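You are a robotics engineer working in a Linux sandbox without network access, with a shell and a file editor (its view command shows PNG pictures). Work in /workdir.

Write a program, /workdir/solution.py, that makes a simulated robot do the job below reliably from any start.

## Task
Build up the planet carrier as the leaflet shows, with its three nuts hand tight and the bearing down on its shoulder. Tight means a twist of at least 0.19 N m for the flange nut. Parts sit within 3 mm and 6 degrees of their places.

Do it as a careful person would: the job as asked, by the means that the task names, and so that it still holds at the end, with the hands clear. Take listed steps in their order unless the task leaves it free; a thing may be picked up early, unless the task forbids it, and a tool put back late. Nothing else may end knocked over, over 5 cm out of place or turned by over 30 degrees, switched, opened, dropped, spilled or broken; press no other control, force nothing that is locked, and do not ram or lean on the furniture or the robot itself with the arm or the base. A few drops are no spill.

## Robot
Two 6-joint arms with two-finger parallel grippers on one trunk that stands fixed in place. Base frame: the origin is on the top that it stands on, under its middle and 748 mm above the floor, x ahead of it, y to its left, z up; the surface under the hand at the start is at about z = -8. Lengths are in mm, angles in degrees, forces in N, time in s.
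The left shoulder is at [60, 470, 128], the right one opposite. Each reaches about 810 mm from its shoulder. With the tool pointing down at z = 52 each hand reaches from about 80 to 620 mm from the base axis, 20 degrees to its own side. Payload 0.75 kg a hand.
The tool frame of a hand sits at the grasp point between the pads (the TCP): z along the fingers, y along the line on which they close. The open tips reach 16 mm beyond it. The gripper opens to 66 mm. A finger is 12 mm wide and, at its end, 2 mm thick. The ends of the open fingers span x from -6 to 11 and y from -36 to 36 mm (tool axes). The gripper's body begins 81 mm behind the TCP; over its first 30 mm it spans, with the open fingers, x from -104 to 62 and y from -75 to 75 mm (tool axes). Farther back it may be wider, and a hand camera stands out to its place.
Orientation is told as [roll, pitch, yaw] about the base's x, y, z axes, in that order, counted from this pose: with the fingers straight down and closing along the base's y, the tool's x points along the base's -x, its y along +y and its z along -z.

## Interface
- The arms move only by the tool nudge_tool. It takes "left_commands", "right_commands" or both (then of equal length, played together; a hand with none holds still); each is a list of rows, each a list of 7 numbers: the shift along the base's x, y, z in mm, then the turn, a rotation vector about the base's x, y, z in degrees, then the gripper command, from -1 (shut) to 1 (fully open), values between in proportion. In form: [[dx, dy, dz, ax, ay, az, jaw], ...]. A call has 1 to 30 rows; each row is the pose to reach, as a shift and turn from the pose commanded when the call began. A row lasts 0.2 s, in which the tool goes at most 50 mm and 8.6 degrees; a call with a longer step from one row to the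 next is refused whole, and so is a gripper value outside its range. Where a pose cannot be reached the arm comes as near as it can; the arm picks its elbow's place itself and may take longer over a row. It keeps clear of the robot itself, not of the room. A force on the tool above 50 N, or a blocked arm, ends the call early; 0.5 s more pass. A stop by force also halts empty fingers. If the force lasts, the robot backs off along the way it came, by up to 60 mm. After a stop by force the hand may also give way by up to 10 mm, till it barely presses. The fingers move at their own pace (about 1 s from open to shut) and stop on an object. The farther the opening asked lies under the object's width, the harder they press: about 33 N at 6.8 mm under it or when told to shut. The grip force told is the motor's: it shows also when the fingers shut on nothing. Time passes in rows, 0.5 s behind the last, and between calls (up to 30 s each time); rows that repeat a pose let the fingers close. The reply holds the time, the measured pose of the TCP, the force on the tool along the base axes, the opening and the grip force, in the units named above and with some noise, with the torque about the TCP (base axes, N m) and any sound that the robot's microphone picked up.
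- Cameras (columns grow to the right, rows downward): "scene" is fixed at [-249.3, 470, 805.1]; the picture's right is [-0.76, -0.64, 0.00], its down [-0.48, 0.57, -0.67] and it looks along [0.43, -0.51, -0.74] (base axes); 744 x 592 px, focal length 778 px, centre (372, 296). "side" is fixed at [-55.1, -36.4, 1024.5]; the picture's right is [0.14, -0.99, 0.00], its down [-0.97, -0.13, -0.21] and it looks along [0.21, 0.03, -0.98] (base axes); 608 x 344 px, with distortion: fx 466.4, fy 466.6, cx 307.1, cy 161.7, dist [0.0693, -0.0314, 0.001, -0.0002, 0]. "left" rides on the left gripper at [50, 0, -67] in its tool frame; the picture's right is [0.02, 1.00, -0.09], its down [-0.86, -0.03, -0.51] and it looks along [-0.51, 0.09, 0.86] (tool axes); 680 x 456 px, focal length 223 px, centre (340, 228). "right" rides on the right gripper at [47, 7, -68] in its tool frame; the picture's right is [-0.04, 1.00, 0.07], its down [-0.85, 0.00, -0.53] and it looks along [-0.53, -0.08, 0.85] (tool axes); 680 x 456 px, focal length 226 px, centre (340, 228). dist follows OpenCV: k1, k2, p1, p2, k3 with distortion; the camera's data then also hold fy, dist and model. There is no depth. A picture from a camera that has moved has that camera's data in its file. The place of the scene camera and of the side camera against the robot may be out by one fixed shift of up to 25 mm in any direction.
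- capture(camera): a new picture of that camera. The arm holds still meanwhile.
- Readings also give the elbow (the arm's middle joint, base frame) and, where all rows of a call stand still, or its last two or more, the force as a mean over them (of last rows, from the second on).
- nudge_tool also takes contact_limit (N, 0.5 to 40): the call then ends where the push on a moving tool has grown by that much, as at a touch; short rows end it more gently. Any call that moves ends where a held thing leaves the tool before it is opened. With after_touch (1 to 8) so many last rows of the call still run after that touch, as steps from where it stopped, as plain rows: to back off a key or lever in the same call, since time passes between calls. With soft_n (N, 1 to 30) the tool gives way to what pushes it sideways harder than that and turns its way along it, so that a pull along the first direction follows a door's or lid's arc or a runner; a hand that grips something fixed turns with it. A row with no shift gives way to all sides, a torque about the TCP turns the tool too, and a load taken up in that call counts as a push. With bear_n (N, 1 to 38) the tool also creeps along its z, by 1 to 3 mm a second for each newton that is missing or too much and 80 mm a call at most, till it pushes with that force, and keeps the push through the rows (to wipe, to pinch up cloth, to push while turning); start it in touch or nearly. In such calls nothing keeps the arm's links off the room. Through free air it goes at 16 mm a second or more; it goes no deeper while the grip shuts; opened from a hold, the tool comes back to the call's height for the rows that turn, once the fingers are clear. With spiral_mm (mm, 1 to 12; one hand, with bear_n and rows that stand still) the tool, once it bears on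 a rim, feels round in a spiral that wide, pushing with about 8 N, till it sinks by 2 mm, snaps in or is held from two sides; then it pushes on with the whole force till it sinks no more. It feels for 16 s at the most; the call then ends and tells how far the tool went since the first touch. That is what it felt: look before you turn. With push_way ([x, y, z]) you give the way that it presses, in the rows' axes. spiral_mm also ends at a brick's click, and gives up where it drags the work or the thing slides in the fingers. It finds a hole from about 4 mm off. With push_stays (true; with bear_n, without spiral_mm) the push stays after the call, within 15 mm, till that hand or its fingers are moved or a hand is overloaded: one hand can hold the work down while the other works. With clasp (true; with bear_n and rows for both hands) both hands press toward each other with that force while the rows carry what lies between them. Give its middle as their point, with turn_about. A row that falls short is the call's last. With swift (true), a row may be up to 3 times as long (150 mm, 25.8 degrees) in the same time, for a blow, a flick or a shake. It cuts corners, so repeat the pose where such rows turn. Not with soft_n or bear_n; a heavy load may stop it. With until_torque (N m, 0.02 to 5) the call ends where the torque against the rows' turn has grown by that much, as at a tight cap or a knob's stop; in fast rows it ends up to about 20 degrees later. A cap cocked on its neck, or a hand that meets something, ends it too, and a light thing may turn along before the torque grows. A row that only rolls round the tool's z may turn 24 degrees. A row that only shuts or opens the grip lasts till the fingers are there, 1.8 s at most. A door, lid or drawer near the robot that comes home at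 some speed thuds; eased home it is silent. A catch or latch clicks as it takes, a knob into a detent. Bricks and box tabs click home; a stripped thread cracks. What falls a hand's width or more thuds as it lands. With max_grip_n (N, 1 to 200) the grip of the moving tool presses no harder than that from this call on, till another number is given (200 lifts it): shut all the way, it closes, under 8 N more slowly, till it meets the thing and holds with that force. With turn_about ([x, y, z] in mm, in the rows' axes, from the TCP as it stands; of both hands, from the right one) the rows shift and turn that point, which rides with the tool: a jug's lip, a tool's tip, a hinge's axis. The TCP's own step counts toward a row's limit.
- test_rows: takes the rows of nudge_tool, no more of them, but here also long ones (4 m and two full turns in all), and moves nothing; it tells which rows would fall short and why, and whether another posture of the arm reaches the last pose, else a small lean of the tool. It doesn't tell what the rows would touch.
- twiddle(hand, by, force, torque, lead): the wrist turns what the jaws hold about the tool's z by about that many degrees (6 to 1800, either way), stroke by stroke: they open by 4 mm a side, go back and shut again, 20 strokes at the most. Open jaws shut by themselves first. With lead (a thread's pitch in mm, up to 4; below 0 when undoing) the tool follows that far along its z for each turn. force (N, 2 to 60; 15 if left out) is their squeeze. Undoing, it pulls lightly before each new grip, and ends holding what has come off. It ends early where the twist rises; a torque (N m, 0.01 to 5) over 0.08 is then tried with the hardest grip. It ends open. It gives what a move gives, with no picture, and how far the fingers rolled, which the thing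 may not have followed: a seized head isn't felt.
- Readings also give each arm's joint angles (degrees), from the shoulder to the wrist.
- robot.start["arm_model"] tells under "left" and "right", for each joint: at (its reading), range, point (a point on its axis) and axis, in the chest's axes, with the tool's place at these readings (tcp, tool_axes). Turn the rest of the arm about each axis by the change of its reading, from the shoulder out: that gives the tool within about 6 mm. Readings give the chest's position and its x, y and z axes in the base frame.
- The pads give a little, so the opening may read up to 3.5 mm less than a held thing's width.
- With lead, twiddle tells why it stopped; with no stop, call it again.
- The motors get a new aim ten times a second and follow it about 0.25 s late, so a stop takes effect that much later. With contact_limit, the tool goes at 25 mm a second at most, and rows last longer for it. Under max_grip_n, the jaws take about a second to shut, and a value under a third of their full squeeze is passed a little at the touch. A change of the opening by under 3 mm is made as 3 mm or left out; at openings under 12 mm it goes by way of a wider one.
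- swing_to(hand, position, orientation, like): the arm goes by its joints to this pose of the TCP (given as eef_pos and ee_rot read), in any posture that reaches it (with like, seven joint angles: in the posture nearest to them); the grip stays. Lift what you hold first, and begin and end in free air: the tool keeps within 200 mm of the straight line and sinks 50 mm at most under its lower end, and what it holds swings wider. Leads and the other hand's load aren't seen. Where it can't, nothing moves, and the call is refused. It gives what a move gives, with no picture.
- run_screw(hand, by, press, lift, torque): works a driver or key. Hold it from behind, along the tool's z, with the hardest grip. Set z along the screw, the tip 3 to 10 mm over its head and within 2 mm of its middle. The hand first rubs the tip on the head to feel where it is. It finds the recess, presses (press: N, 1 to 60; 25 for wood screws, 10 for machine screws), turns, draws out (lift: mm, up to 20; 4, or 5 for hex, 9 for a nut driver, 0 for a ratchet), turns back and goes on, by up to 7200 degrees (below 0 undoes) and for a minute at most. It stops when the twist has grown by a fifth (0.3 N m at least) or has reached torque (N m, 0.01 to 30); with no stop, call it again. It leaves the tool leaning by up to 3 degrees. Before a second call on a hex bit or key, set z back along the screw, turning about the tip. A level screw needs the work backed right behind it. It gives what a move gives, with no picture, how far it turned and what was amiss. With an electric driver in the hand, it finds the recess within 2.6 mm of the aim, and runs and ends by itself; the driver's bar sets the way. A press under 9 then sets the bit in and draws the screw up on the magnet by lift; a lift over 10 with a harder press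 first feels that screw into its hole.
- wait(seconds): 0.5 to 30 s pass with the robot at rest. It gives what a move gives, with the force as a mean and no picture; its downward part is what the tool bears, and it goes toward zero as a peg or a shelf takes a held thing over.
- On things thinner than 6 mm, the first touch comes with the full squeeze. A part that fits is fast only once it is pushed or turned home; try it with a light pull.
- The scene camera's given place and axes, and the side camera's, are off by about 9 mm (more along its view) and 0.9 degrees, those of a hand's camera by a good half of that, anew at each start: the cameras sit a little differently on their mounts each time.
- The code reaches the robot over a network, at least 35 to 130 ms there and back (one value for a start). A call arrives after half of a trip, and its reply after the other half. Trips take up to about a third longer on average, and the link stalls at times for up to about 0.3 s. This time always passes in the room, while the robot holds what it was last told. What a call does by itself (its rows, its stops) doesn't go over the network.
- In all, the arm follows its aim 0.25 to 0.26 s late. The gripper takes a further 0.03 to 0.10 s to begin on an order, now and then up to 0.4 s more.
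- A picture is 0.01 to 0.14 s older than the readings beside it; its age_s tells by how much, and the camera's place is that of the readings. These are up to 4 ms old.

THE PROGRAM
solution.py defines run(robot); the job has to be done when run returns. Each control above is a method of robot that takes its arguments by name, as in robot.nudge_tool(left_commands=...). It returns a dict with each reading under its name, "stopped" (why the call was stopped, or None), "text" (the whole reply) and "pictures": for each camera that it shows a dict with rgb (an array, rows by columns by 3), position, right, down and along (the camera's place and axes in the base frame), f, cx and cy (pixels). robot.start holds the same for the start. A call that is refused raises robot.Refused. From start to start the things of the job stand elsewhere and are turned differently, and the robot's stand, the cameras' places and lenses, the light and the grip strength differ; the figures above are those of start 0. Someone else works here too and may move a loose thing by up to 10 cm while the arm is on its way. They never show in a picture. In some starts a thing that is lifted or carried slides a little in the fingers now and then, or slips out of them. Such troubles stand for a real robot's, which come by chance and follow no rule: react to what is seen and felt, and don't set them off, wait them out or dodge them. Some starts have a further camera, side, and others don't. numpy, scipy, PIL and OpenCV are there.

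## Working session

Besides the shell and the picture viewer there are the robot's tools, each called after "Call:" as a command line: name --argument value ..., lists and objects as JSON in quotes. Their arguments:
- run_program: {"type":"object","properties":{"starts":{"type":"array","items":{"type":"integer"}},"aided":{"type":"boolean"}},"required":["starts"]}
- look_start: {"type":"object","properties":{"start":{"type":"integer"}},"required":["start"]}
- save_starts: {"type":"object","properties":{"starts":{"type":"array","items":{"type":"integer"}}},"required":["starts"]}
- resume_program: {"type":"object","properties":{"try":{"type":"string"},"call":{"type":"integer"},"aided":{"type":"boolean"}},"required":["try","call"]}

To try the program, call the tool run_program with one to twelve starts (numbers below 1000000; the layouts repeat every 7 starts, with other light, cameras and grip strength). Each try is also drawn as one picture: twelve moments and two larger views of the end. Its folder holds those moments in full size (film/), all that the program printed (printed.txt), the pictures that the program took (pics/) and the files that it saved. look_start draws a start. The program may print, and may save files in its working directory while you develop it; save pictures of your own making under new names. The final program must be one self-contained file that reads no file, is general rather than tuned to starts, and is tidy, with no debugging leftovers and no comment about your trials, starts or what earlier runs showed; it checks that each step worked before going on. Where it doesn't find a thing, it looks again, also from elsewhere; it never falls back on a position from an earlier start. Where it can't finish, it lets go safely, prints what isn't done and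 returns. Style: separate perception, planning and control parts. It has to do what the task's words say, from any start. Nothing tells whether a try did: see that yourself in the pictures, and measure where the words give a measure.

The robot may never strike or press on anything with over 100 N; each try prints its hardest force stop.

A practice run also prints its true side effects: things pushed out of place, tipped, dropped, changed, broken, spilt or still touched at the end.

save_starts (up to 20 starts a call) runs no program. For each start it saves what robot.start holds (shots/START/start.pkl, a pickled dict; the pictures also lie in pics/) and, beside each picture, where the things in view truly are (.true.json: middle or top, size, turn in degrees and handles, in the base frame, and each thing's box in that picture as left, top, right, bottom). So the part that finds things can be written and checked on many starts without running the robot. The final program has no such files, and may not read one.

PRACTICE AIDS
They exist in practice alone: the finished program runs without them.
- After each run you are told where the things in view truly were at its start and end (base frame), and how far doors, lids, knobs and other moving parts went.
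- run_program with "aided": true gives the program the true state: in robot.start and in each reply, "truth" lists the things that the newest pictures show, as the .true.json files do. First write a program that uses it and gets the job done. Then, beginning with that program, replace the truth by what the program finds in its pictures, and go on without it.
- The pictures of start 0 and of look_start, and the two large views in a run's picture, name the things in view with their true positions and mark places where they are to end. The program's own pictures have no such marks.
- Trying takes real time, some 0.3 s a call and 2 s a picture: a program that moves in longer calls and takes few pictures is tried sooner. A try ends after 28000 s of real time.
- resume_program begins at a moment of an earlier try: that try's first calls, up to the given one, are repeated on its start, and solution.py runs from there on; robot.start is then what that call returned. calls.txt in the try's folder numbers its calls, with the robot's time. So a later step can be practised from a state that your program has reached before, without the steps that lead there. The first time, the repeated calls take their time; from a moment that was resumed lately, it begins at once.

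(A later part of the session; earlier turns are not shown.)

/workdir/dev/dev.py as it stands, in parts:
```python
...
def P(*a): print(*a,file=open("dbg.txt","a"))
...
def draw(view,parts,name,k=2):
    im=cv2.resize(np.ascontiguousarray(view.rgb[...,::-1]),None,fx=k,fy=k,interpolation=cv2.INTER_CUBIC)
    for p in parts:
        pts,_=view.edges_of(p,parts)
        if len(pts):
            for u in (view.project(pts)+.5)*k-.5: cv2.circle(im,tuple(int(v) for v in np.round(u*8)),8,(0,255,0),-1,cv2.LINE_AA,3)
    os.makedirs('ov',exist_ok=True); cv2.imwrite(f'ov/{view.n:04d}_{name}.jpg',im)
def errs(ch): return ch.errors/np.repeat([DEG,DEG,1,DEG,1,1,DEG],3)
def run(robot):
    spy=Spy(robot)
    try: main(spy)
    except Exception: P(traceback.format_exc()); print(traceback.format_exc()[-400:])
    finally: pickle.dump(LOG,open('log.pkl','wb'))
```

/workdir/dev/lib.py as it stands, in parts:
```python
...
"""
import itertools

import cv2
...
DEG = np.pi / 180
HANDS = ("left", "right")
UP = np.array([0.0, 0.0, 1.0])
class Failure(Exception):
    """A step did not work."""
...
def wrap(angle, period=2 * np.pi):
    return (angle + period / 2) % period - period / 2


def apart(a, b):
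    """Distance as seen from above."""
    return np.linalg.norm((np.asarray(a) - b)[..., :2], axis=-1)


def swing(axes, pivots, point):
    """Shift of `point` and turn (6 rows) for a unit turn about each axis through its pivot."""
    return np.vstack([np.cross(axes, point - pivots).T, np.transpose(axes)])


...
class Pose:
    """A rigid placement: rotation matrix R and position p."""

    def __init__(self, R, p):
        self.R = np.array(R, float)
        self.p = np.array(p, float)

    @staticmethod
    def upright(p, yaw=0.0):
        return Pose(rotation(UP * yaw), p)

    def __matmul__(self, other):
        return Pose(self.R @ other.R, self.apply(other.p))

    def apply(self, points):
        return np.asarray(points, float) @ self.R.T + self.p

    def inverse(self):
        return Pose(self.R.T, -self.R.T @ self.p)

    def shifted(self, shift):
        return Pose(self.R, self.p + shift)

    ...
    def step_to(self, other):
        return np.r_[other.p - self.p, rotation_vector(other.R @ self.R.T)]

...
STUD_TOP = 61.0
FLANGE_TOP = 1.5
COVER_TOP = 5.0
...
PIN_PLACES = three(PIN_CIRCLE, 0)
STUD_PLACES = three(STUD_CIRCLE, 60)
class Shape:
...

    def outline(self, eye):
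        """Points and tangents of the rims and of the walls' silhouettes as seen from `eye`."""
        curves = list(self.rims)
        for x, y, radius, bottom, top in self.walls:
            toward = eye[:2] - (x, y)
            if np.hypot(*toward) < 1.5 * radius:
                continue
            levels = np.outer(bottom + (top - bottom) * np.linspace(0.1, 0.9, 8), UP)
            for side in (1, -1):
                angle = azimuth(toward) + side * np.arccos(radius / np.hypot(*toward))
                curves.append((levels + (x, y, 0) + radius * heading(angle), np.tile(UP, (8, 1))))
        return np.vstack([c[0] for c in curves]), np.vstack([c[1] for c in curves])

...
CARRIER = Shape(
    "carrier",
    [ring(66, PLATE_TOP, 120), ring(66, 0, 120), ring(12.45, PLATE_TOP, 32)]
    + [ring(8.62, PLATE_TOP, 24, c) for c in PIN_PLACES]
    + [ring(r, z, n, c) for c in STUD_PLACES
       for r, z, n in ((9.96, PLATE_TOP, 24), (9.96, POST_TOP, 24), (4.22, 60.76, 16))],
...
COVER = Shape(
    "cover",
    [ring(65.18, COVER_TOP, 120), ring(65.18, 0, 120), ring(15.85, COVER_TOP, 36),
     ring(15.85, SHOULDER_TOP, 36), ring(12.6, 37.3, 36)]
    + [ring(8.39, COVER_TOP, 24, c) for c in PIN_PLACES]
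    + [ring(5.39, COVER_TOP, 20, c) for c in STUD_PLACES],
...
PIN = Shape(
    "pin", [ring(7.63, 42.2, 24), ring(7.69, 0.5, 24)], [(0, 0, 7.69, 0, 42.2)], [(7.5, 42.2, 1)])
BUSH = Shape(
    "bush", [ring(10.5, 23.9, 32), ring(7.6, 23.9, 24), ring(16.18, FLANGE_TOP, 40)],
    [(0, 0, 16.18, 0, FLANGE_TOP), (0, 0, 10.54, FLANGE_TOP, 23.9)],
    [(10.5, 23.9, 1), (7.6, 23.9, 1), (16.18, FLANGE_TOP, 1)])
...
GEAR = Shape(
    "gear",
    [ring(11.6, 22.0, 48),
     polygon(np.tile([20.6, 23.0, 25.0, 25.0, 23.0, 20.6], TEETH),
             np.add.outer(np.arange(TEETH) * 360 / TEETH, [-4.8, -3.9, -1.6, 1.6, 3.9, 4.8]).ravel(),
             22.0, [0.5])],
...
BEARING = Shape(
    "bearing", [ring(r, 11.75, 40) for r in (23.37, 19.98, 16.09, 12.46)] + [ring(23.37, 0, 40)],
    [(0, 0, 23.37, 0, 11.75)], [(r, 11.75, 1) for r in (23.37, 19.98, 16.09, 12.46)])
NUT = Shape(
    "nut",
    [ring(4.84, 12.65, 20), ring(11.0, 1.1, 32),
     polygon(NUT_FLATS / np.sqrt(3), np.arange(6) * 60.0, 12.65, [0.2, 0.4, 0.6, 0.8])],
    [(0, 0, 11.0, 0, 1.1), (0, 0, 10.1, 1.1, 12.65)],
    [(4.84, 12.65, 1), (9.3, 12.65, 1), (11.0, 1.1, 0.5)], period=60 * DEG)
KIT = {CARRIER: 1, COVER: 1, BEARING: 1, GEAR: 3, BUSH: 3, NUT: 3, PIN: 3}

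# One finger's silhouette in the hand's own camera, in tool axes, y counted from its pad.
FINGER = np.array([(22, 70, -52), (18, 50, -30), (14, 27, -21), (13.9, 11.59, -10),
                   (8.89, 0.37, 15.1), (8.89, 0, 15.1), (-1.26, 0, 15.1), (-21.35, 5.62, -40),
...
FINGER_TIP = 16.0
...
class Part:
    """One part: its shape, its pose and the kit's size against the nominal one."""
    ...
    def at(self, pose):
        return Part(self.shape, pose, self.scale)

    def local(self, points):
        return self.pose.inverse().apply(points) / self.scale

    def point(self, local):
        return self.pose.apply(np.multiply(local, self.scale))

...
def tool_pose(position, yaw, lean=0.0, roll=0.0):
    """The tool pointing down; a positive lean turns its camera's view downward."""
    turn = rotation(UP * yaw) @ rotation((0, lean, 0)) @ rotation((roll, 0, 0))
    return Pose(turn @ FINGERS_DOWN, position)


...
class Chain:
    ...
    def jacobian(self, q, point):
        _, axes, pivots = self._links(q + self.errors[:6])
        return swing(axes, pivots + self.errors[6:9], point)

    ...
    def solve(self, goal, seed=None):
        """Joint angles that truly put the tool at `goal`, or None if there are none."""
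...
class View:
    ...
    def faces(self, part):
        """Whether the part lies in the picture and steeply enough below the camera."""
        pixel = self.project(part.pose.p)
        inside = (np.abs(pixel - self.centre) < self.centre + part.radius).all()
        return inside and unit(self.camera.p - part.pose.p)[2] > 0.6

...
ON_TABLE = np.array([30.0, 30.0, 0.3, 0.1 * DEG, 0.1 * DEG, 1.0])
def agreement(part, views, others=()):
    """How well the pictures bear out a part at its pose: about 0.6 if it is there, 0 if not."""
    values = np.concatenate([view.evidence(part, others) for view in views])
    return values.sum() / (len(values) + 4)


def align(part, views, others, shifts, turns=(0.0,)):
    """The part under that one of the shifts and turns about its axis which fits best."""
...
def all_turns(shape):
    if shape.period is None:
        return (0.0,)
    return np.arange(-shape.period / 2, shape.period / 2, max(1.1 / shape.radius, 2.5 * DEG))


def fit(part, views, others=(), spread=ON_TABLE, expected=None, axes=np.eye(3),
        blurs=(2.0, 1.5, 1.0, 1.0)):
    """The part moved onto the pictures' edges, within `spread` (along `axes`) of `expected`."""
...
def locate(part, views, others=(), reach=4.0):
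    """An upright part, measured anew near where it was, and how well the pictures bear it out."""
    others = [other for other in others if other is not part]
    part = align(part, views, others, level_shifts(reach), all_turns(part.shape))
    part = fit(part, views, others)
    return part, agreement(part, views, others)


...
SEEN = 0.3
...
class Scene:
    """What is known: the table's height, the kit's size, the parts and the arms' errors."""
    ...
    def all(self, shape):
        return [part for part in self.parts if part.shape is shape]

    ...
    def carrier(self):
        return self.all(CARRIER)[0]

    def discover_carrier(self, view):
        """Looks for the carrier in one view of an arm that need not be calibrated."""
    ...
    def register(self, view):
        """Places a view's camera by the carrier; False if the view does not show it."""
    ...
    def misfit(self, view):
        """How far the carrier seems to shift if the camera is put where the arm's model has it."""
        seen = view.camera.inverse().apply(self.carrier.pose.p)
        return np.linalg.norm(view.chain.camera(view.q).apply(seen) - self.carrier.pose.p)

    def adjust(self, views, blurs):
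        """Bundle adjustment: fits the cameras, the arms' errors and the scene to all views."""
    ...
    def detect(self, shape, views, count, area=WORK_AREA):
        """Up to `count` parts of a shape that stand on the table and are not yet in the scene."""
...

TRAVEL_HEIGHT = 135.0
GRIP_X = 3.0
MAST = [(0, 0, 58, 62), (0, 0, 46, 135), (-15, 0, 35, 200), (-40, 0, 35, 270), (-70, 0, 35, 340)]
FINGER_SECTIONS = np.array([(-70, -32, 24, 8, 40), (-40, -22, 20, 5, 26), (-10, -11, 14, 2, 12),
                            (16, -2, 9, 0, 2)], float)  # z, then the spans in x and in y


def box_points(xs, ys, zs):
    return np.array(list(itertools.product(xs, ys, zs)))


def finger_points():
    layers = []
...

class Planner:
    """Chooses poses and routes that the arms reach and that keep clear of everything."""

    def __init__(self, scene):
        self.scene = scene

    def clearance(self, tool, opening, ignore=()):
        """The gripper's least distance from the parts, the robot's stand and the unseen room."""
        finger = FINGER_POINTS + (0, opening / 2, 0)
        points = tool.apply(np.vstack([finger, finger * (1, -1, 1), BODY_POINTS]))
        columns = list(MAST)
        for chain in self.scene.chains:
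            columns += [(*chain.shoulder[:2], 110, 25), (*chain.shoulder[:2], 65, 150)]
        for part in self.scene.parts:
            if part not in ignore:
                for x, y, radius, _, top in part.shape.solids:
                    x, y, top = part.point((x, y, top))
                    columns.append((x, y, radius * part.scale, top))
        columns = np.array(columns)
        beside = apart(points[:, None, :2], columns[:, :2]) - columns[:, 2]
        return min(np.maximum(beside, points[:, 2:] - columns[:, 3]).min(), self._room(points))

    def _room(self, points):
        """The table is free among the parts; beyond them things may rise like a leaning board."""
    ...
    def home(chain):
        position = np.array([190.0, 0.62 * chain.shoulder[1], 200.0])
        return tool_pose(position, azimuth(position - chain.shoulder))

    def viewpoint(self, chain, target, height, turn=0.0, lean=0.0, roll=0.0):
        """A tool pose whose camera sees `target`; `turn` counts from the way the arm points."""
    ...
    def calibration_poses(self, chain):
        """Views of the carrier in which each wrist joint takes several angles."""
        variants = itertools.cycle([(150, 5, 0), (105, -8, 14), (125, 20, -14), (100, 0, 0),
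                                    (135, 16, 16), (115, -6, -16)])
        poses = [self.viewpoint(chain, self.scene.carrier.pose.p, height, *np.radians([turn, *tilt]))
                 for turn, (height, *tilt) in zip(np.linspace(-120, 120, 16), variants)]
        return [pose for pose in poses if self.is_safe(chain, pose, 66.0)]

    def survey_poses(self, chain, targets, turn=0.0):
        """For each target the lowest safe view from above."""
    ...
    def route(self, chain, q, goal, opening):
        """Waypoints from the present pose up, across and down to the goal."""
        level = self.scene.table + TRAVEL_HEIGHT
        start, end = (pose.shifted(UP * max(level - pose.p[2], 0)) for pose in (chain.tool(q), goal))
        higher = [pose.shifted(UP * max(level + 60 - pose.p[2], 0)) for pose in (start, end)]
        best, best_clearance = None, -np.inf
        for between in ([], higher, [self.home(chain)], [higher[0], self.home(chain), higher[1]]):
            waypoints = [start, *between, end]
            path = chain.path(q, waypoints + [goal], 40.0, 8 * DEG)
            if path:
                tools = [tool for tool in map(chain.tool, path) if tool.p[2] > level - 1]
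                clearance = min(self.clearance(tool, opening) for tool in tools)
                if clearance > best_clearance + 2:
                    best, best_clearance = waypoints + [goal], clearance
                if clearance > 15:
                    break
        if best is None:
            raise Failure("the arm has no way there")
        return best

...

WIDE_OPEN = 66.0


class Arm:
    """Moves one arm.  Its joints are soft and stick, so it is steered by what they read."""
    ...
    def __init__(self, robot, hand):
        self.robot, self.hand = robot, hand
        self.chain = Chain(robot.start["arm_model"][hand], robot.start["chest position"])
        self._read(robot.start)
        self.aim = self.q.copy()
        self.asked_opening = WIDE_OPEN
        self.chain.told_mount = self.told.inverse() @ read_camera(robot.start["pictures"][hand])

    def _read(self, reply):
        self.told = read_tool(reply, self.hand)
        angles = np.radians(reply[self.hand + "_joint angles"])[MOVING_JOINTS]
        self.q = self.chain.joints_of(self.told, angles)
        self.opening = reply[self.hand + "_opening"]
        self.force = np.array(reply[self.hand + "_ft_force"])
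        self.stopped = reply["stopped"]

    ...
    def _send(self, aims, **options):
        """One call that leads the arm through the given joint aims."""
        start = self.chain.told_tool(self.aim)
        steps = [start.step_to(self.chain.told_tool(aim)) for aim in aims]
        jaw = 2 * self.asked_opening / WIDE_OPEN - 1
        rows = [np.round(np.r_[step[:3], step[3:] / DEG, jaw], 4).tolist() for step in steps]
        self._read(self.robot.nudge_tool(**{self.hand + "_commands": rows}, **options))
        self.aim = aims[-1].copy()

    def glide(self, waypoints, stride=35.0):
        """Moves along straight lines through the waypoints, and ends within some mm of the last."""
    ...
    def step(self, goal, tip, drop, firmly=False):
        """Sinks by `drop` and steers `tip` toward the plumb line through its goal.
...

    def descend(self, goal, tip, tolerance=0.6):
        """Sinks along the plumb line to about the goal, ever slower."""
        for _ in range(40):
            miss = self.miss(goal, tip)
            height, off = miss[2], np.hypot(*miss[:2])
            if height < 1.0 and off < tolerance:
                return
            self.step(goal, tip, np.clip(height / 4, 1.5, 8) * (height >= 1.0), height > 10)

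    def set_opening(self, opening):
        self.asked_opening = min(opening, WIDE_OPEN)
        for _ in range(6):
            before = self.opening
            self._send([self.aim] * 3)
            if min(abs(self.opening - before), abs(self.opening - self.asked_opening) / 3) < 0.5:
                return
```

```bash
cd /workdir && python3 - <<'E'
s=open('src/10_shapes.py').read()
s=s.replace("FLANGE_TOP = 1.5","FLANGE_TOP = 2.6")
s=s.replace('''    def outline(self, eye):''','''    def joined(self, other, place):
        """This shape with another one mounted on it; edges that turn with that one are left out."""
        whole = copy.copy(self)
        if other.period in (None, self.period):
            whole.rims = self.rims + [(points + place, tangents) for points, tangents in other.rims]
        whole.solids = np.vstack([self.solids, other.solids + np.r_[place[:2], 0, [place[2]] * 2]])
        whole.height = whole.solids[:, 4].max()
        return whole

    def outline(self, eye):''')
s=s.replace('''
# One finger's silhouette''','''

class Fitting(NamedTuple):
    """One step of the leaflet, at nominal size."""
    shape: Shape
    places: list  # where on the carrier these parts go
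    entry: float  # height of the part's foot when it meets its counterpart
    seat: float  # height of its foot when it is home
    width: float  # its width where it is gripped
    tips: float  # height of the gripping fingertips above its foot
    face: tuple  # the opening and the height at which fingertips can press it home


LEAFLET = [Fitting(PIN, PIN_PLACES, 14, 2, 16, 23, (0, 43)),
           Fitting(BUSH, PIN_PLACES, 45, 14, 21.5, 7, (26, 3)),
           Fitting(GEAR, PIN_PLACES, 39, 17, 50, 6, (32, 22)),
           Fitting(COVER, [(0, 0)], 61, 40, 25, 25, (28, 22)),
           Fitting(NUT, STUD_PLACES, 61, 46, 17, 4, (19, 1.5)),
           Fitting(BEARING, [(0, 0)], 79, 62, 47, 3, (29, 12))]

# One finger's silhouette''')
open('src/10_shapes.py','w').write(s)
s=open('src/00_head.py').read()
s=s.replace("import itertools\n","import copy\nimport itertools\nfrom typing import NamedTuple\n")
s=s.replace('''def swing(''','''def box_points(xs, ys, zs):
    return np.array(list(itertools.product(xs, ys, zs)), float)


def swing(''')
open('src/00_head.py','w').write(s)

s=open('src/40_scene.py').read()
s=s.replace("return self.all(CARRIER)[0]","return self.parts[0]")
s=s.replace('''    @staticmethod
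    def _has_room''','''    def follow(self, part, view, hidden_by=(), trust=1.0):
        """Measures a part anew; returns how far it has moved, or None if it is not to be seen."""
        others = [other for other in self.parts if other is not part] + list(hidden_by)
        level = Pose.upright(np.r_[part.pose.p[:2], self.table], part.pose.yaw)
        spread = np.r_[trust, trust, ON_TABLE[2:5], trust / part.radius]
        stayed = fit(part.at(level), [view], others, spread)
        found, score = stayed, agreement(stayed, [view], others)
        moved, moved_score = locate(part.at(level), [view], others, 6.0)
        if moved_score > score + 0.08:
            found, score = moved, moved_score
        P('follow', part.shape.name, found.pose.p - part.pose.p, round(wrap(found.pose.yaw - part.pose.yaw) / DEG, 1), round(score, 2), round(moved_score, 2)); draw(view, [found] + others, 'follow')  #dev
        if score < SEEN:
            return None
        distance, part.pose = apart(found.pose.p, part.pose.p), found.pose
        return distance

    def seat_pose(self, place, height):
        return Pose.upright(self.carrier.point((*place, height)), self.carrier.pose.yaw)

    def on_seat(self, fitting, place, view):
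        """The part that a view shows on or above a seat, and its foot's height; else two Nones."""
        part = Part(fitting.shape, self.seat_pose(place, fitting.seat), self.scale)
        rises = np.arange(-2, fitting.entry - fitting.seat + 4, 0.5) * self.scale
        turns = (0.0,) if fitting.shape is COVER else all_turns(fitting.shape)
        part = align(part, [view], self.parts, np.outer(rises, UP), turns)
        part = fit(part, [view], self.parts, np.r_[0.15, 0.15, 3.0, 0.2 * DEG, 0.2 * DEG, 0.1])
        score, height = agreement(part, [view], self.parts), self.carrier.local(part.pose.p)[2]
        P('on_seat', part.shape.name, round(height - fitting.seat, 2), round(score, 2)); draw(view, [part, self.carrier], 'seat')  #dev
        return (part, height) if score > SEEN else (None, None)

    @staticmethod
    def _has_room''')
s+='''def measure_hold(part, hold, view):
    """A held part's pose in the tool, which it may have left by sliding; None if it isn't seen."""
    big = part.shape is COVER
    tilt = (2.0 if big else 0.1) * DEG
    before = part.at(view.tool @ hold)
    turns = all_turns(part.shape) if not big else np.radians(np.arange(-20, 21, 2))
    slid = align(before, [view], (), np.outer(np.arange(-10, 16, 0.5), UP), turns)
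    slid = fit(slid, [view], (), np.r_[0.3, 0.3, 3.0, tilt, tilt, 0.1])
    score = agreement(slid, [view])
    P('hold', part.shape.name, view.tool.R.T @ (slid.pose.p - before.pose.p), view.tool.R.T @ before.pose.step_to(slid.pose)[3:] / DEG, round(agreement(before, [view]), 2), round(score, 2)); draw(view, [slid], 'hold')  #dev
    return view.tool.inverse() @ slid.pose if score > SEEN else None


'''
open('src/40_scene.py','w').write(s)

s=open('src/50_plan.py').read()
s=s.replace('''def box_points(xs, ys, zs):
    return np.array(list(itertools.product(xs, ys, zs)))


''','')
s=s.replace("TRAVEL_HEIGHT = 135.0\n","HOVER = 32.0\nFINGER_ROOM = 14.0\n")
s=s.replace("[(0, 0, 58, 62), (0, 0, 46, 135), (-15, 0, 35, 200), (-40, 0, 35, 270), (-70, 0, 35, 340)]","[(0, 0, 58, 62), (0, 0, 50, 138), (-15, 0, 40, 200), (-40, 0, 40, 270), (-70, 0, 40, 340)]")
s=s.replace('''        columns = np.array(columns)
''','''        columns = np.array([column for column in columns if column[3] > points[:, 2].min()] + MAST)
''')
s=s.replace("level = self.scene.table + TRAVEL_HEIGHT","level = self.scene.table + max([part.height for part in self.scene.parts] + [65]) + 58")
a=s.index("    @staticmethod\n    def grip_pose")
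s=s[:a]+'''    def open_width(self, fitting):
        return min(fitting.width * self.scene.scale + FINGER_ROOM, WIDE_OPEN)

    def grip_pose(self, foot, tips, yaw, lean=0.0, across=GRIP_X):
        """The tool around an upright part, with its fingertips `tips` above the part's foot."""
        tool = tool_pose((0, 0, 0), yaw, lean)
        middle = foot + UP * (tips * self.scene.scale + 5 + 5 * abs(lean))
        return tool.shifted(middle - tool.apply((across, 0, FINGER_TIP - 5)))

    def merit(self, chain, tool, rise, opening, ignore=()):
        """How good a pose is that the tool comes down to from `rise` above; -inf if it won't do."""
        room = self.clearance(tool, opening, ignore)
        if room < 2:
            return -np.inf
        q, above = chain.solve(tool), chain.solve(tool.shifted(UP * rise))
        if q is None or above is None or above[2] < 32 * DEG or abs(q[5]) > 160 * DEG:
            return -np.inf
        return min(room, 9.0) - abs(q[5])

    def best_grip(self, chain, pose, fitting, lean, ignore=()):
        """The best way to stand around a part at a pose: its merit and the tool's yaw."""
        yaws = pose.yaw + np.radians(np.arange(0, 360, 60 if fitting.shape is NUT else 10))
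        return max((self.merit(chain, self.grip_pose(pose.p, fitting.tips, yaw, lean), 90.0,
                               self.open_width(fitting), ignore), yaw) for yaw in yaws)

    def plan_move(self, fitting, parts, target, leans=LEANS):
        """Which arm takes which of the parts to the target pose, and how; None if there's no way."""
        for lean in np.radians(leans):
            moves = []
            for chain in self.scene.chains:
                arrival, last_yaw = self.best_grip(chain, target, fitting, lean)
                for part in parts if arrival > -np.inf else ():
                    departure, yaw = self.best_grip(chain, part.pose, fitting, lean, [part])
                    if departure > -np.inf:
                        moves.append((departure + arrival, Move(chain, part, yaw, lean, last_yaw)))
            if moves:
                return max(moves, key=lambda move: move[0])[1]
        return None

    def free_spots(self, part):
        """Roomy places on the table, those first that lie on a short way to the carrier."""
        spots = box_points(np.arange(40, 300, 15), np.arange(-330, 331, 15), [self.scene.table])
        others = [(other.pose.p, other.radius) for other in self.scene.parts if other is not part]
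        room = np.min([apart(spots, p) - r for p, r in others + [(np.zeros(3), 100)]], axis=0)
        way = apart(spots, part.pose.p) + 2 * apart(spots, self.scene.carrier.pose.p)
        return [Pose.upright(spots[i], part.pose.yaw) for i in np.argsort(way)
                if room[i] > part.radius + 28 and self._room(spots[i:i + 1]) > part.radius + 30]

    def holding_pose(self, chain, part, hold, target, yaw):
        """The tool's pose that has a held part upright at the target, at about the given yaw."""
        turn = wrap(yaw + np.pi - (target @ hold.inverse()).yaw)
        if part.shape is COVER:
            turn -= wrap(turn, COVER.period)
        return target @ Pose.upright((0, 0, 0), turn) @ hold.inverse()

    def roll_range(self, chain, q, opening):
        """The angles between which the last joint can roll without the gripper meeting anything."""
        ends = []
        for way in (-1, 1):
            end = q[5]
            for angle in np.arange(q[5], way * 161 * DEG, way * 10 * DEG):
                if self.clearance(chain.tool(np.r_[q[:5], angle]), opening) < 2:
                    break
                end = angle
            ends.append(end)
        return ends


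'''
s=s.replace('''class Planner:''','''class Move(NamedTuple):
    """An arm, the part that it takes, and the tool's yaw at both ends and its lean."""
    chain: Chain
    part: Part
    yaw: float
    lean: float
    last_yaw: float


class Planner:''')
s=s.replace("GRIP_X = 3.0\n","GRIP_X = 3.0\nWIDE_OPEN = 66.0\nLEANS = (0, -8, 8, -16, 16, -24, 24, 32)\n").replace("66.0)","WIDE_OPEN)")
open('src/50_plan.py','w').write(s)

s=open('src/60_arm.py').read()
s=s.replace("WIDE_OPEN = 66.0\n\n\n","")
a=s.index("    def descend");b=s.index("    def set_opening")
s=s[:a]+'''    def descend(self, goal, tip, tolerance=0.6):
        """Sinks along the plumb line to about the goal, ever slower; False if it meets something."""
        unloaded = self.force[2]
        for _ in range(40):
            miss = self.miss(goal, tip)
            height, off = miss[2], np.hypot(*miss[:2])
            if -2.0 < height < 1.0 and off < tolerance:
                break
            if self.force[2] - unloaded > 9.0:
                return False
            if height < 1.0:
                tolerance += 0.08
            drop = np.clip(height / 3, 1.5, 8) if height >= 1.0 else 0.6 * height
            self.step(goal, tip, drop, height > 10 or off > 2.5)
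        return True

    def _give(self, force, tip):
        """How far the joints' aims must lead for the tip to press down with a force."""
        return -force * self.chain.jacobian(self.q, self.tool.apply(tip))[2] / self.STIFFNESS

    def press(self, tip, depth, force):
        """Pushes straight down till the tip has sunk by `depth` or no longer sinks under `force`."""
        start, self.lead, unloaded, push = self.tool, self.aim - self.q, self.force[2], 0.0
        sunk = 0.0
        for _ in range(40):
            ahead = min(2.5 if sunk < 6 else 5.0, depth + 1.5 - sunk)
            aim = self.chain.solve(start.shifted(-UP * (sunk + ahead)), self.q)
            if aim is None:
                break
            self._ease_to(aim + self.lead + self._give(push, tip), 2)
            before, sunk, load = sunk, -self.miss(start, tip)[2], self.force[2] - unloaded
            P('  press', self.miss(start, tip).round(1), round(push, 1), self.force, self.opening)  #dev
            if self.stopped or sunk > depth or (load > force and sunk < before + 0.5):
                break
            if sunk < before + 0.6 * ahead:
                push = min(push + np.clip(0.6 * (force + 1.5 - load), -3, 2 + push / 2), 1.3 * force)
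            else:
                push = max(push - 1.0, 0.0)
        return sunk

    def relax(self):
        """Takes the load off after pressing."""
        self._ease_to(self.q + self.lead, 4)

    def _ease_to(self, aim, rows, **options):
        self._send(np.linspace(self.aim, aim, rows + 1)[1:], **options)

    def roll(self, angle, pace, drop=0.0, **options):
        """Turns the last joint, by `pace` a row, while the tool sinks by `drop`."""
        change = np.linalg.solve(self.chain.jacobian(self.q, self.tool.p), [0, 0, -drop, 0, 0, 0])
        change[5] += angle
        calls = 1 + int(abs(angle) / min(165 * DEG, 29 * pace))
        for _ in range(calls):
            self._ease_to(self.aim + change / calls, 1 + int(abs(angle) / calls / pace), **options)
            if self.stopped:
                return

    def rest(self):
        """Holds still, so that force and torque are read as means."""
        self._send([self.aim] * 4)

    def rise(self, height):
        self.glide([self.chain.tool(self.aim).shifted(UP * height)], 10.0)

'''+s[b:]
s=s.replace("        self.aim = aims[-1].copy()\n","        self.aim = (self.q if self.stopped else aims[-1]).copy()\n        if self.stopped: P('STOP', self.stopped)  #dev\n")
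s=s.replace("                self.aim = self.q.copy()\n                raise","                raise")
s=s.replace("self.aim = self.q.copy()\n        self.asked","self.aim, self.lead = self.q.copy(), np.zeros(6)\n        self.asked")
s=s.replace('''        self.stopped = reply''','''        self.twist = reply[self.hand + "_torque"][2]
        self.stopped = reply''')
open('src/60_arm.py','w').write(s)
E
cat > src/70_job.py <<'E'
# ==================================================================================================
# The job
# ==================================================================================================

FINGERTIPS = np.array([GRIP_X, 0.0, 12.0])
GRIP_HOLDS = 12.0  # N along the fingers that a part takes without sliding
THREAD_PITCH = 1.3
TIGHT = 0.36  # N m as read, of which the wrist's friction is about 0.06


class Job:
    def __init__(self, robot):
        self.robot = robot
        self.arms = [Arm(robot, hand) for hand in HANDS]
        self.scene = Scene(arm.chain for arm in self.arms)
        self.planner = Planner(self.scene)
        self.to_do = [(fitting, place) for fitting in LEAFLET for place in fitting.places]
        self.busy = None
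        self.lost_at = None

    def run(self):
        for arm in self.arms:
            arm.glide([self.planner.home(arm.chain)])
        self.get_bearings()
        while self.to_do:
            self.mount_somehow(*self.to_do[0])
            self.to_do.pop(0)
        self.use(None)

    # ---- moving about ----------------------------------------------------------------------------

    def use(self, arm):
        """Only one arm is out at a time."""
        if self.busy not in (None, arm):
            self.travel(self.busy, self.planner.home(self.busy.chain))
        self.busy = arm

    def travel(self, arm, goal):
        self.use(arm)
        route = self.planner.route(arm.chain, arm.aim, goal, arm.opening)
        arm.glide(route, 35.0 if arm.asked_opening else 22.0)

    def arm_of(self, chain):
        return next(arm for arm in self.arms if arm.chain is chain)

    # ---- looking about ---------------------------------------------------------------------------

    def get_bearings(self):
        views, overview = [], []
        for arm in self.arms:
            self.calibrate(arm, views)
            overview += self.survey(arm)
        for shape, count in KIT.items():
            if shape is not CARRIER:
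                self.scene.parts += self.scene.detect(shape, overview, count)
        self.scene.adjust(views + overview, (2, 1.5, 1, 1))
        dev_bearings(self, views, overview)  #dev

    def calibrate(self, arm, views):
        if not self.scene.parts:
            self.travel(arm, self.planner.viewpoint(arm.chain, np.array([200., 0, 0]), 200, 0, 0.2))
            views.append(arm.look())
            if not self.scene.discover_carrier(views[0]):
                raise Failure("the carrier is not to be seen")
        self.use(arm)
        for pose in self.planner.calibration_poses(arm.chain):
            arm.glide([pose])
            view = arm.look()
            if self.scene.register(view):
                views.append(view)
                self.scene.adjust(views, (1.5,))
        self.scene.adjust(views, (3, 2, 1.5, 1))

    def survey(self, arm, targets=None, turn=0.0):
        side = np.sign(arm.chain.shoulder[1])
        if targets is None:
            targets = np.multiply([(280, 110), (170, 110), (50, 120), (50, 230), (160, 230),
                                   (280, 230), (290, 360), (270, 450), (180, 350), (80, 320)],
                                  (1, side))
        views = []
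        arm.asked_opening = WIDE_OPEN
        for pose in self.planner.survey_poses(arm.chain, targets, turn):
            self.travel(arm, pose)
            views.append(arm.look())
        return views

    def search(self, shape):
        """Looks for a part: first around where one went missing, then all over the table."""
        rounds = [(arm, None, turn * DEG) for turn in (0, 50) for arm in self.arms]
        if self.lost_at is not None:
            arm = min(self.arms, key=lambda arm: apart(arm.chain.shoulder, self.lost_at))
            around = self.lost_at[:2] + 55 * np.array([(0, 0), (1, 1), (1, -1), (-1, -1), (-1, 1)])
            rounds = [(arm, around, 0.0), (arm, around, -50 * DEG)] + rounds
        for arm, targets, turn in rounds:
            found = self.scene.detect(shape, self.survey(arm, targets, turn), 1)
            P('search', shape.name, [p.pose.p for p in found])  #dev
            if found:
                self.scene.parts += found
                return
        raise Failure("no %s is to be seen" % shape.name)

    def forget(self, part, place):
        if part in self.scene.parts:
            self.scene.parts.remove(part)
        self.lost_at = place

    def confirm(self, arm, part, leeway):
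        """Looks whether a part still stands where it did."""
        moved = self.scene.follow(part, arm.look(), trust=2.0)
        if moved is None:
            self.forget(part, part.pose.p)
        if moved is None or moved > leeway:
            raise Failure("the %s has moved" % part.shape.name)

    # ---- taking and putting ----------------------------------------------------------------------

    def take(self, move, fitting):
        """Picks a part up; returns its pose in the tool."""
        arm, part = self.arm_of(move.chain), move.part
        across = 0.0 if part.shape is NUT and not move.lean else GRIP_X
        P('TAKE', self.robot.n, arm.hand, part.shape.name, part.pose.p, np.array(move[2:]) / DEG)  #dev

        def grip(rise=0.0):
            pose = self.planner.grip_pose(part.pose.p, fitting.tips, move.yaw, move.lean, across)
            return pose.shifted(UP * rise)

        over_top = part.height - fitting.tips * part.scale + 6
        arm.asked_opening = self.planner.open_width(fitting)
        self.travel(arm, grip(over_top + 22))
        self.confirm(arm, part, 4.0)
        arm.descend(grip(over_top), FINGERTIPS, 2.0)
        self.confirm(arm, part, 1.5)
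        if not arm.descend(grip(), FINGERTIPS, 0.8):
            raise Failure("the fingers met something beside the %s" % part.shape.name)
        arm.set_opening(0.0)
        P('shut', arm.miss(grip(), FINGERTIPS), arm.opening - fitting.width * part.scale)  #dev
        if not self.holds(arm, fitting):
            raise Failure("the fingers missed the %s" % part.shape.name)
        self.confirm(arm, part, 5.0)
        hold = arm.tool.inverse() @ part.pose
        self.forget(part, part.pose.p)
        arm.rise(25.0)
        return hold

    def holds(self, arm, fitting):
        return -4.0 < arm.opening - fitting.width * self.scene.scale < 2.0

    def check_hold(self, arm, fitting, part, hold, view):
        hold = measure_hold(part, hold, view) if self.holds(arm, fitting) else None
        if hold is None:
            raise Failure("the %s has slipped" % part.shape.name)
        return hold

    def relay(self, fitting):
        """Moves a part that can't go straight to its seat to a better place on the table."""
        part = self.scene.all(fitting.shape)[0]
        for spot_pose in self.planner.free_spots(part)[:12]:
            move = self.planner.plan_move(fitting, [part], spot_pose)
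            if move:
                break
        else:
            raise Failure("no hand can get at the %s" % part.shape.name)
        arm, hold = self.arm_of(move.chain), self.take(move, fitting)
        P('RELAY', spot_pose.p)  #dev
        for height in (HOVER, 3.0):
            goal = self.planner.holding_pose(arm.chain, part, hold, spot_pose, move.last_yaw)
            if height == HOVER:
                self.travel(arm, goal.shifted(UP * height))
                hold = self.check_hold(arm, fitting, part, hold, arm.look())
            else:
                arm.descend(goal.shifted(UP * height), hold.p, 3.0)
        arm.press(hold.p, 6.0, 3.0)
        arm.relax()
        part.pose = Pose.upright(np.r_[(arm.tool @ hold).p[:2], self.scene.table],
                                 (arm.tool @ hold).yaw)
        self.scene.parts.append(part)
        arm.set_opening(self.planner.open_width(fitting))
        arm.rise(part.height + 10)
        self.confirm(arm, part, 6.0)

    # ---- mounting --------------------------------------------------------------------------------

    def mount_somehow(self, fitting, place):
        for attempt in range(4):
            try:
                return self.mount(fitting, place)
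            except Failure as trouble:
                P('FAILURE', self.robot.n, trouble); print(self.robot.n, trouble)  #dev
                if attempt == 3:
                    raise
                self.recover(fitting)

    def recover(self, fitting):
        arm = self.busy
        draw(arm.look(), [], 'trouble')  #dev
        if arm.asked_opening == 0 and arm.opening > 5:
            raise Failure("still holding")
        if arm.asked_opening == 0:
            self.lost_at = arm.tool.p
        arm.set_opening(self.planner.open_width(fitting))

    def mount(self, fitting, place):
        scene, seat = self.scene, self.scene.seat_pose(place, fitting.seat)
        if not scene.all(fitting.shape):
            self.search(fitting.shape)
        leans = (0,) if fitting.shape is NUT else LEANS
        move = self.planner.plan_move(fitting, scene.all(fitting.shape), seat, leans)
        if move is None:
            self.relay(fitting)
            move = self.planner.plan_move(fitting, scene.all(fitting.shape), seat, leans)
        if move is None:
            raise Failure("no hand can bring the %s to its seat" % fitting.shape.name)
        arm = self.arm_of(move.chain)
        self.insert(arm, fitting, place, move, self.take(move, fitting))
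        if fitting.shape is NUT:
            self.screw_down(arm, fitting, place)
        arm.set_opening(self.planner.open_width(fitting))
        arm.rise(move.part.height - fitting.tips * scene.scale + 16)
        self.press_home(arm, fitting, place)
        scene.carrier.shape = scene.carrier.shape.joined(fitting.shape, np.r_[place, fitting.seat])

    def insert(self, arm, fitting, place, move, hold):
        """Brings a held part over its seat and pushes it on as far as the grip allows."""
        scene, part = self.scene, move.part

        def over_entry(height):
            entry = scene.seat_pose(place, fitting.entry).shifted(UP * height)
            return self.planner.holding_pose(arm.chain, part, hold, entry, move.last_yaw)

        def look(trust):
            nonlocal hold
            view = arm.look()
            hold = self.check_hold(arm, fitting, part, hold, view)
            if part.shape is not COVER:
                scene.follow(scene.carrier, view, [part.at(view.tool @ hold)], trust)
            return view

        self.travel(arm, over_entry(HOVER + 8))
        for attempt in range(4):
            look(1.0)
            arm.descend(over_entry(12.0), hold.p, 2.0)
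            look(0.5)
            arm.descend(over_entry(2.0), hold.p)
            P('above', self.robot.n, arm.miss(over_entry(0), hold.p), (arm.q / DEG).round())  #dev
            way = arm.miss(over_entry(0.0), hold.p)[2] + (fitting.entry - fitting.seat) * scene.scale
            sunk = arm.press(hold.p, way + 1.0, 5.0 if part.shape is NUT else GRIP_HOLDS)
            arm.relax()
            P('pressed', round(way - sunk, 1))  #dev
            view = arm.look()
            if part.shape is not COVER:
                scene.follow(scene.carrier, view, [part.at(view.tool @ hold)], 0.5)
            _, height = scene.on_seat(fitting, place, view)
            if height is not None and height < fitting.entry - 2.5:
                return
            P('RETRY'); print(self.robot.n, 'retry', part.shape.name)  #dev
            arm.rise(sunk + 25)
        raise Failure("the %s does not go on" % part.shape.name)

    def inspect(self, arm, fitting, place):
        """The part on a seat, and how far it stands above its place."""
        scene, view = self.scene, arm.look()
        expected = Part(fitting.shape, scene.seat_pose(place, fitting.seat), scene.scale)
        if fitting.shape is not COVER:
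            scene.follow(scene.carrier, view, [expected])
        part, height = scene.on_seat(fitting, place, view)
        if part is None:
            raise Failure("the %s is not on its seat" % fitting.shape.name)
        return part, (height - fitting.seat) * scene.scale

    def press_home(self, arm, fitting, place):
        """Presses on a part with the fingertips if it stands proud; on the bearing in any case."""
        opening, face = fitting.face
        for attempt in range(4):
            part, proud = self.inspect(arm, fitting, place)
            if proud < 1.5 and (attempt or fitting.shape is not BEARING):
                return
            P('TAMP', proud); print('tamp', part.shape.name, round(proud, 1))  #dev
            touch = self.planner.grip_pose(part.pose.p, face, arm.tool.yaw + np.pi)
            arm.set_opening(opening * self.scene.scale)
            arm.descend(touch.shifted(UP * 3), FINGERTIPS)
            sunk = arm.press(FINGERTIPS, proud + 7, 34.0)
            P('tamped', arm.miss(touch, FINGERTIPS))  #dev
            arm.relax()
            arm.rise(part.height - face * part.scale + 20)
            arm.set_opening(self.planner.open_width(fitting))
        raise Failure("the %s does not go home" % fitting.shape.name)

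    def screw_down(self, arm, fitting, place):
        """Runs a held nut down its stud, stroke by stroke, and tightens it."""
        clockwise = np.sign(arm.chain.jacobian(arm.q, arm.tool.p)[5, 5]) * -1
        opening = self.planner.open_width(fitting) - 2
        first, last = self.planner.roll_range(arm.chain, arm.q, opening)[::int(clockwise)]
        P('range', first / DEG, last / DEG)  #dev
        proud, pitch = 10.0, THREAD_PITCH * self.scene.scale
        for _ in range(40):
            stroke = last - arm.aim[5]
            arm.roll(stroke, (22 if proud > 2 else 10) * DEG, pitch * abs(stroke) / (2 * np.pi),
                     until_torque=0.12)
            snug = bool(arm.stopped)
            P('stroke', self.robot.n, round(arm.q[5] / DEG), arm.force, arm.twist, arm.opening)  #dev
            arm.set_opening(opening)
            back = (arm.q[5] - first) * clockwise // NUT.period
            if snug:
                back = min(back, 1) * ((last - arm.q[5]) * clockwise < 70 * DEG)
            arm.roll(-clockwise * back * NUT.period, 22 * DEG)
            proud = self.regrip(arm, fitting, place, GRIP_X if snug else 0.0)
            if snug and self.tighten(arm, clockwise):
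                return
        raise Failure("a nut does not get tight")

    def regrip(self, arm, fitting, place, across):
        """Takes a nut on its stud by its flats; returns how far it still stands proud."""
        for _ in range(4):
            nut, proud = self.inspect(arm, fitting, place)
            yaw = arm.tool.yaw + np.pi + wrap(nut.pose.yaw - arm.tool.yaw, NUT.period)
            goal = self.planner.grip_pose(nut.pose.p, fitting.tips + 0.5, yaw, 0.0, across)
            arm.descend(goal, FINGERTIPS, 0.9)
            arm.set_opening(0.0)
            P('regrip', arm.miss(goal, FINGERTIPS), goal.step_to(arm.tool)[3:] / DEG, arm.opening)  #dev
            if self.holds(arm, fitting):
                return proud
            arm.set_opening(self.planner.open_width(fitting))
            arm.rise(6.0)
        raise Failure("the fingers don't get hold of a nut")

    def tighten(self, arm, clockwise):
        """Turns the nut on in small steps, leaning on it so that the carrier stays put."""
        arm.press(FINGERTIPS, 4.0, 12.0)
        tight = False
        for _ in range(30):
            arm.roll(clockwise * 2 * DEG, 2 * DEG)
            P(' tighten', round(arm.q[5] / DEG, 1), arm.tool.p.round(1), arm.force, arm.twist, arm.opening)  #dev
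            if arm.twist > TIGHT:
                arm.rest()
                tight = arm.twist > TIGHT - 0.03
                P(' rest', arm.twist)  #dev
            if tight or arm.stopped:
                break
        arm.relax()
        return tight


def run(robot):
    Job(robot).run()
E
cat > dev/build.sh <<'E'
#!/bin/bash
# build.sh            -> release build (no #dev lines) ; build.sh dev/dev.py dev/job.py -> dev build
cd /workdir
cat src/*.py | grep -v '#dev$' > dev/lib.py
if [ $# = 0 ]; then cp dev/lib.py solution.py; else cat src/*.py "$@" > solution.py; fi
python3 -m py_compile solution.py dev/lib.py && rm -rf __pycache__
E
cat > dev/job.py <<'E'
def savestate(J):
    S=J.scene
    pickle.dump(([(a.chain.errors,a.chain.told_mount.R,a.chain.told_mount.p,a.aim) for a in J.arms],S.table,S.scale,[(p.shape.name,p.pose.R,p.pose.p) for p in S.parts],J.robot.start['arm_model']),open('state.pkl','wb'))
def dev_bearings(J,W,V):
    S=J.scene; savestate(J)
    for p in S.parts: P('found',p.shape.name,p.pose.p,round(agreement(p,[v for v in V+W if v.faces(p)],S.parts),2))
    P('scale',S.scale,'table',S.table,'n',len(W),len(V),'call',J.robot.n)
    for a in J.arms: P('errs',errs(a.chain))
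    P('misfit',np.array([S.misfit(w) for w in W]))
    if len(S.parts)<15: print('only',len(S.parts))
def main(robot):
    J=Job(robot); J.run(); P('DONE')
E
sed -i 's/print(traceback.format_exc()\[-400:\])/print(traceback.format_exc()[-90:])/' dev/dev.py
dev/build.sh dev/dev.py dev/job.py; df -h /workdir | tail -1; du -sh runs
```

```text
/dev/vda        252G  2.8G   79G   4% /
842M	runs
```

Call:
run_program --starts '[0]' --aided true

```text
start 0: the program ran to its end; ended at 5 s after 2 calls; force stops 0; side effects: none; picture: runs/015_start0/film.png
truly, at the start (base frame, mm): planet pin middle [13.0, 131.0, 15.0], turned -48.0 degrees; flanged bush middle [65.0, 132.0, 6.0], turned -73.0 degrees; planet gear middle [268.0, 180.0, 4.0], turned -90.0 degrees; planet pin middle [25.0, 200.0, 15.0], turned -117.0 degrees; flanged bush middle [164.0, 147.0, 6.0], turned -113.0 degrees; planet gear middle [240.0, 276.0, 4.0], turned -117.0 degrees; planet pin middle [83.0, 243.0, 15.0], turned -98.0 degrees; flanged bush middle [142.0, 235.0, 6.0], turned -108.0 degrees; planet gear middle [272.0, 342.0, 4.0], turned -28.0 degrees; carrier cover middle [206.0, -212.0, 13.0], turned -66.0 degrees; blue-sealed bearing middle [185.0, -370.0, -1.0], turned -119.0 degrees; flange nut middle [17.0, -185.0, -1.0], turned -105.0 degrees; flange nut middle [71.0, -242.0, -1.0], turned -97.0 degrees; flange nut middle [68.0, -292.0, -1.0], turned -85.0 degrees; leaflet middle [485.0, 49.0, 129.0], turned -82.0 degrees; planet carrier middle [183.0, -40.0, 25.0], turned -130.0 degrees
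truly, at the end (base frame, mm): planet pin middle [13.0, 131.0, 15.0], turned -48.0 degrees; flanged bush middle [65.0, 132.0, 6.0], turned -73.0 degrees; planet gear middle [268.0, 180.0, 4.0], turned -90.0 degrees; planet pin middle [25.0, 200.0, 15.0], turned -117.0 degrees; flanged bush middle [164.0, 147.0, 6.0], turned -113.0 degrees; planet gear middle [240.0, 276.0, 4.0], turned -117.0 degrees; planet pin middle [83.0, 243.0, 15.0], turned -98.0 degrees; flanged bush middle [142.0, 235.0, 6.0], turned -108.0 degrees; planet gear middle [272.0, 342.0, 4.0], turned -28.0 degrees; carrier cover middle [206.0, -212.0, 13.0], turned -66.0 degrees; blue-sealed bearing middle [185.0, -370.0, -1.0], turned -119.0 degrees; flange nut middle [17.0, -185.0, -1.0], turned -105.0 degrees; flange nut middle [71.0, -242.0, -1.0], turned -97.0 degrees; flange nut middle [68.0, -292.0, -1.0], turned -85.0 degrees; planet carrier middle [183.0, -40.0, 25.0], turned -130.0 degrees; leaflet middle [485.0, 49.0, 129.0], turned -82.0 degrees
   raise Failure("the arm has no way there")
<run_path>.Failure: the arm has no way there
```

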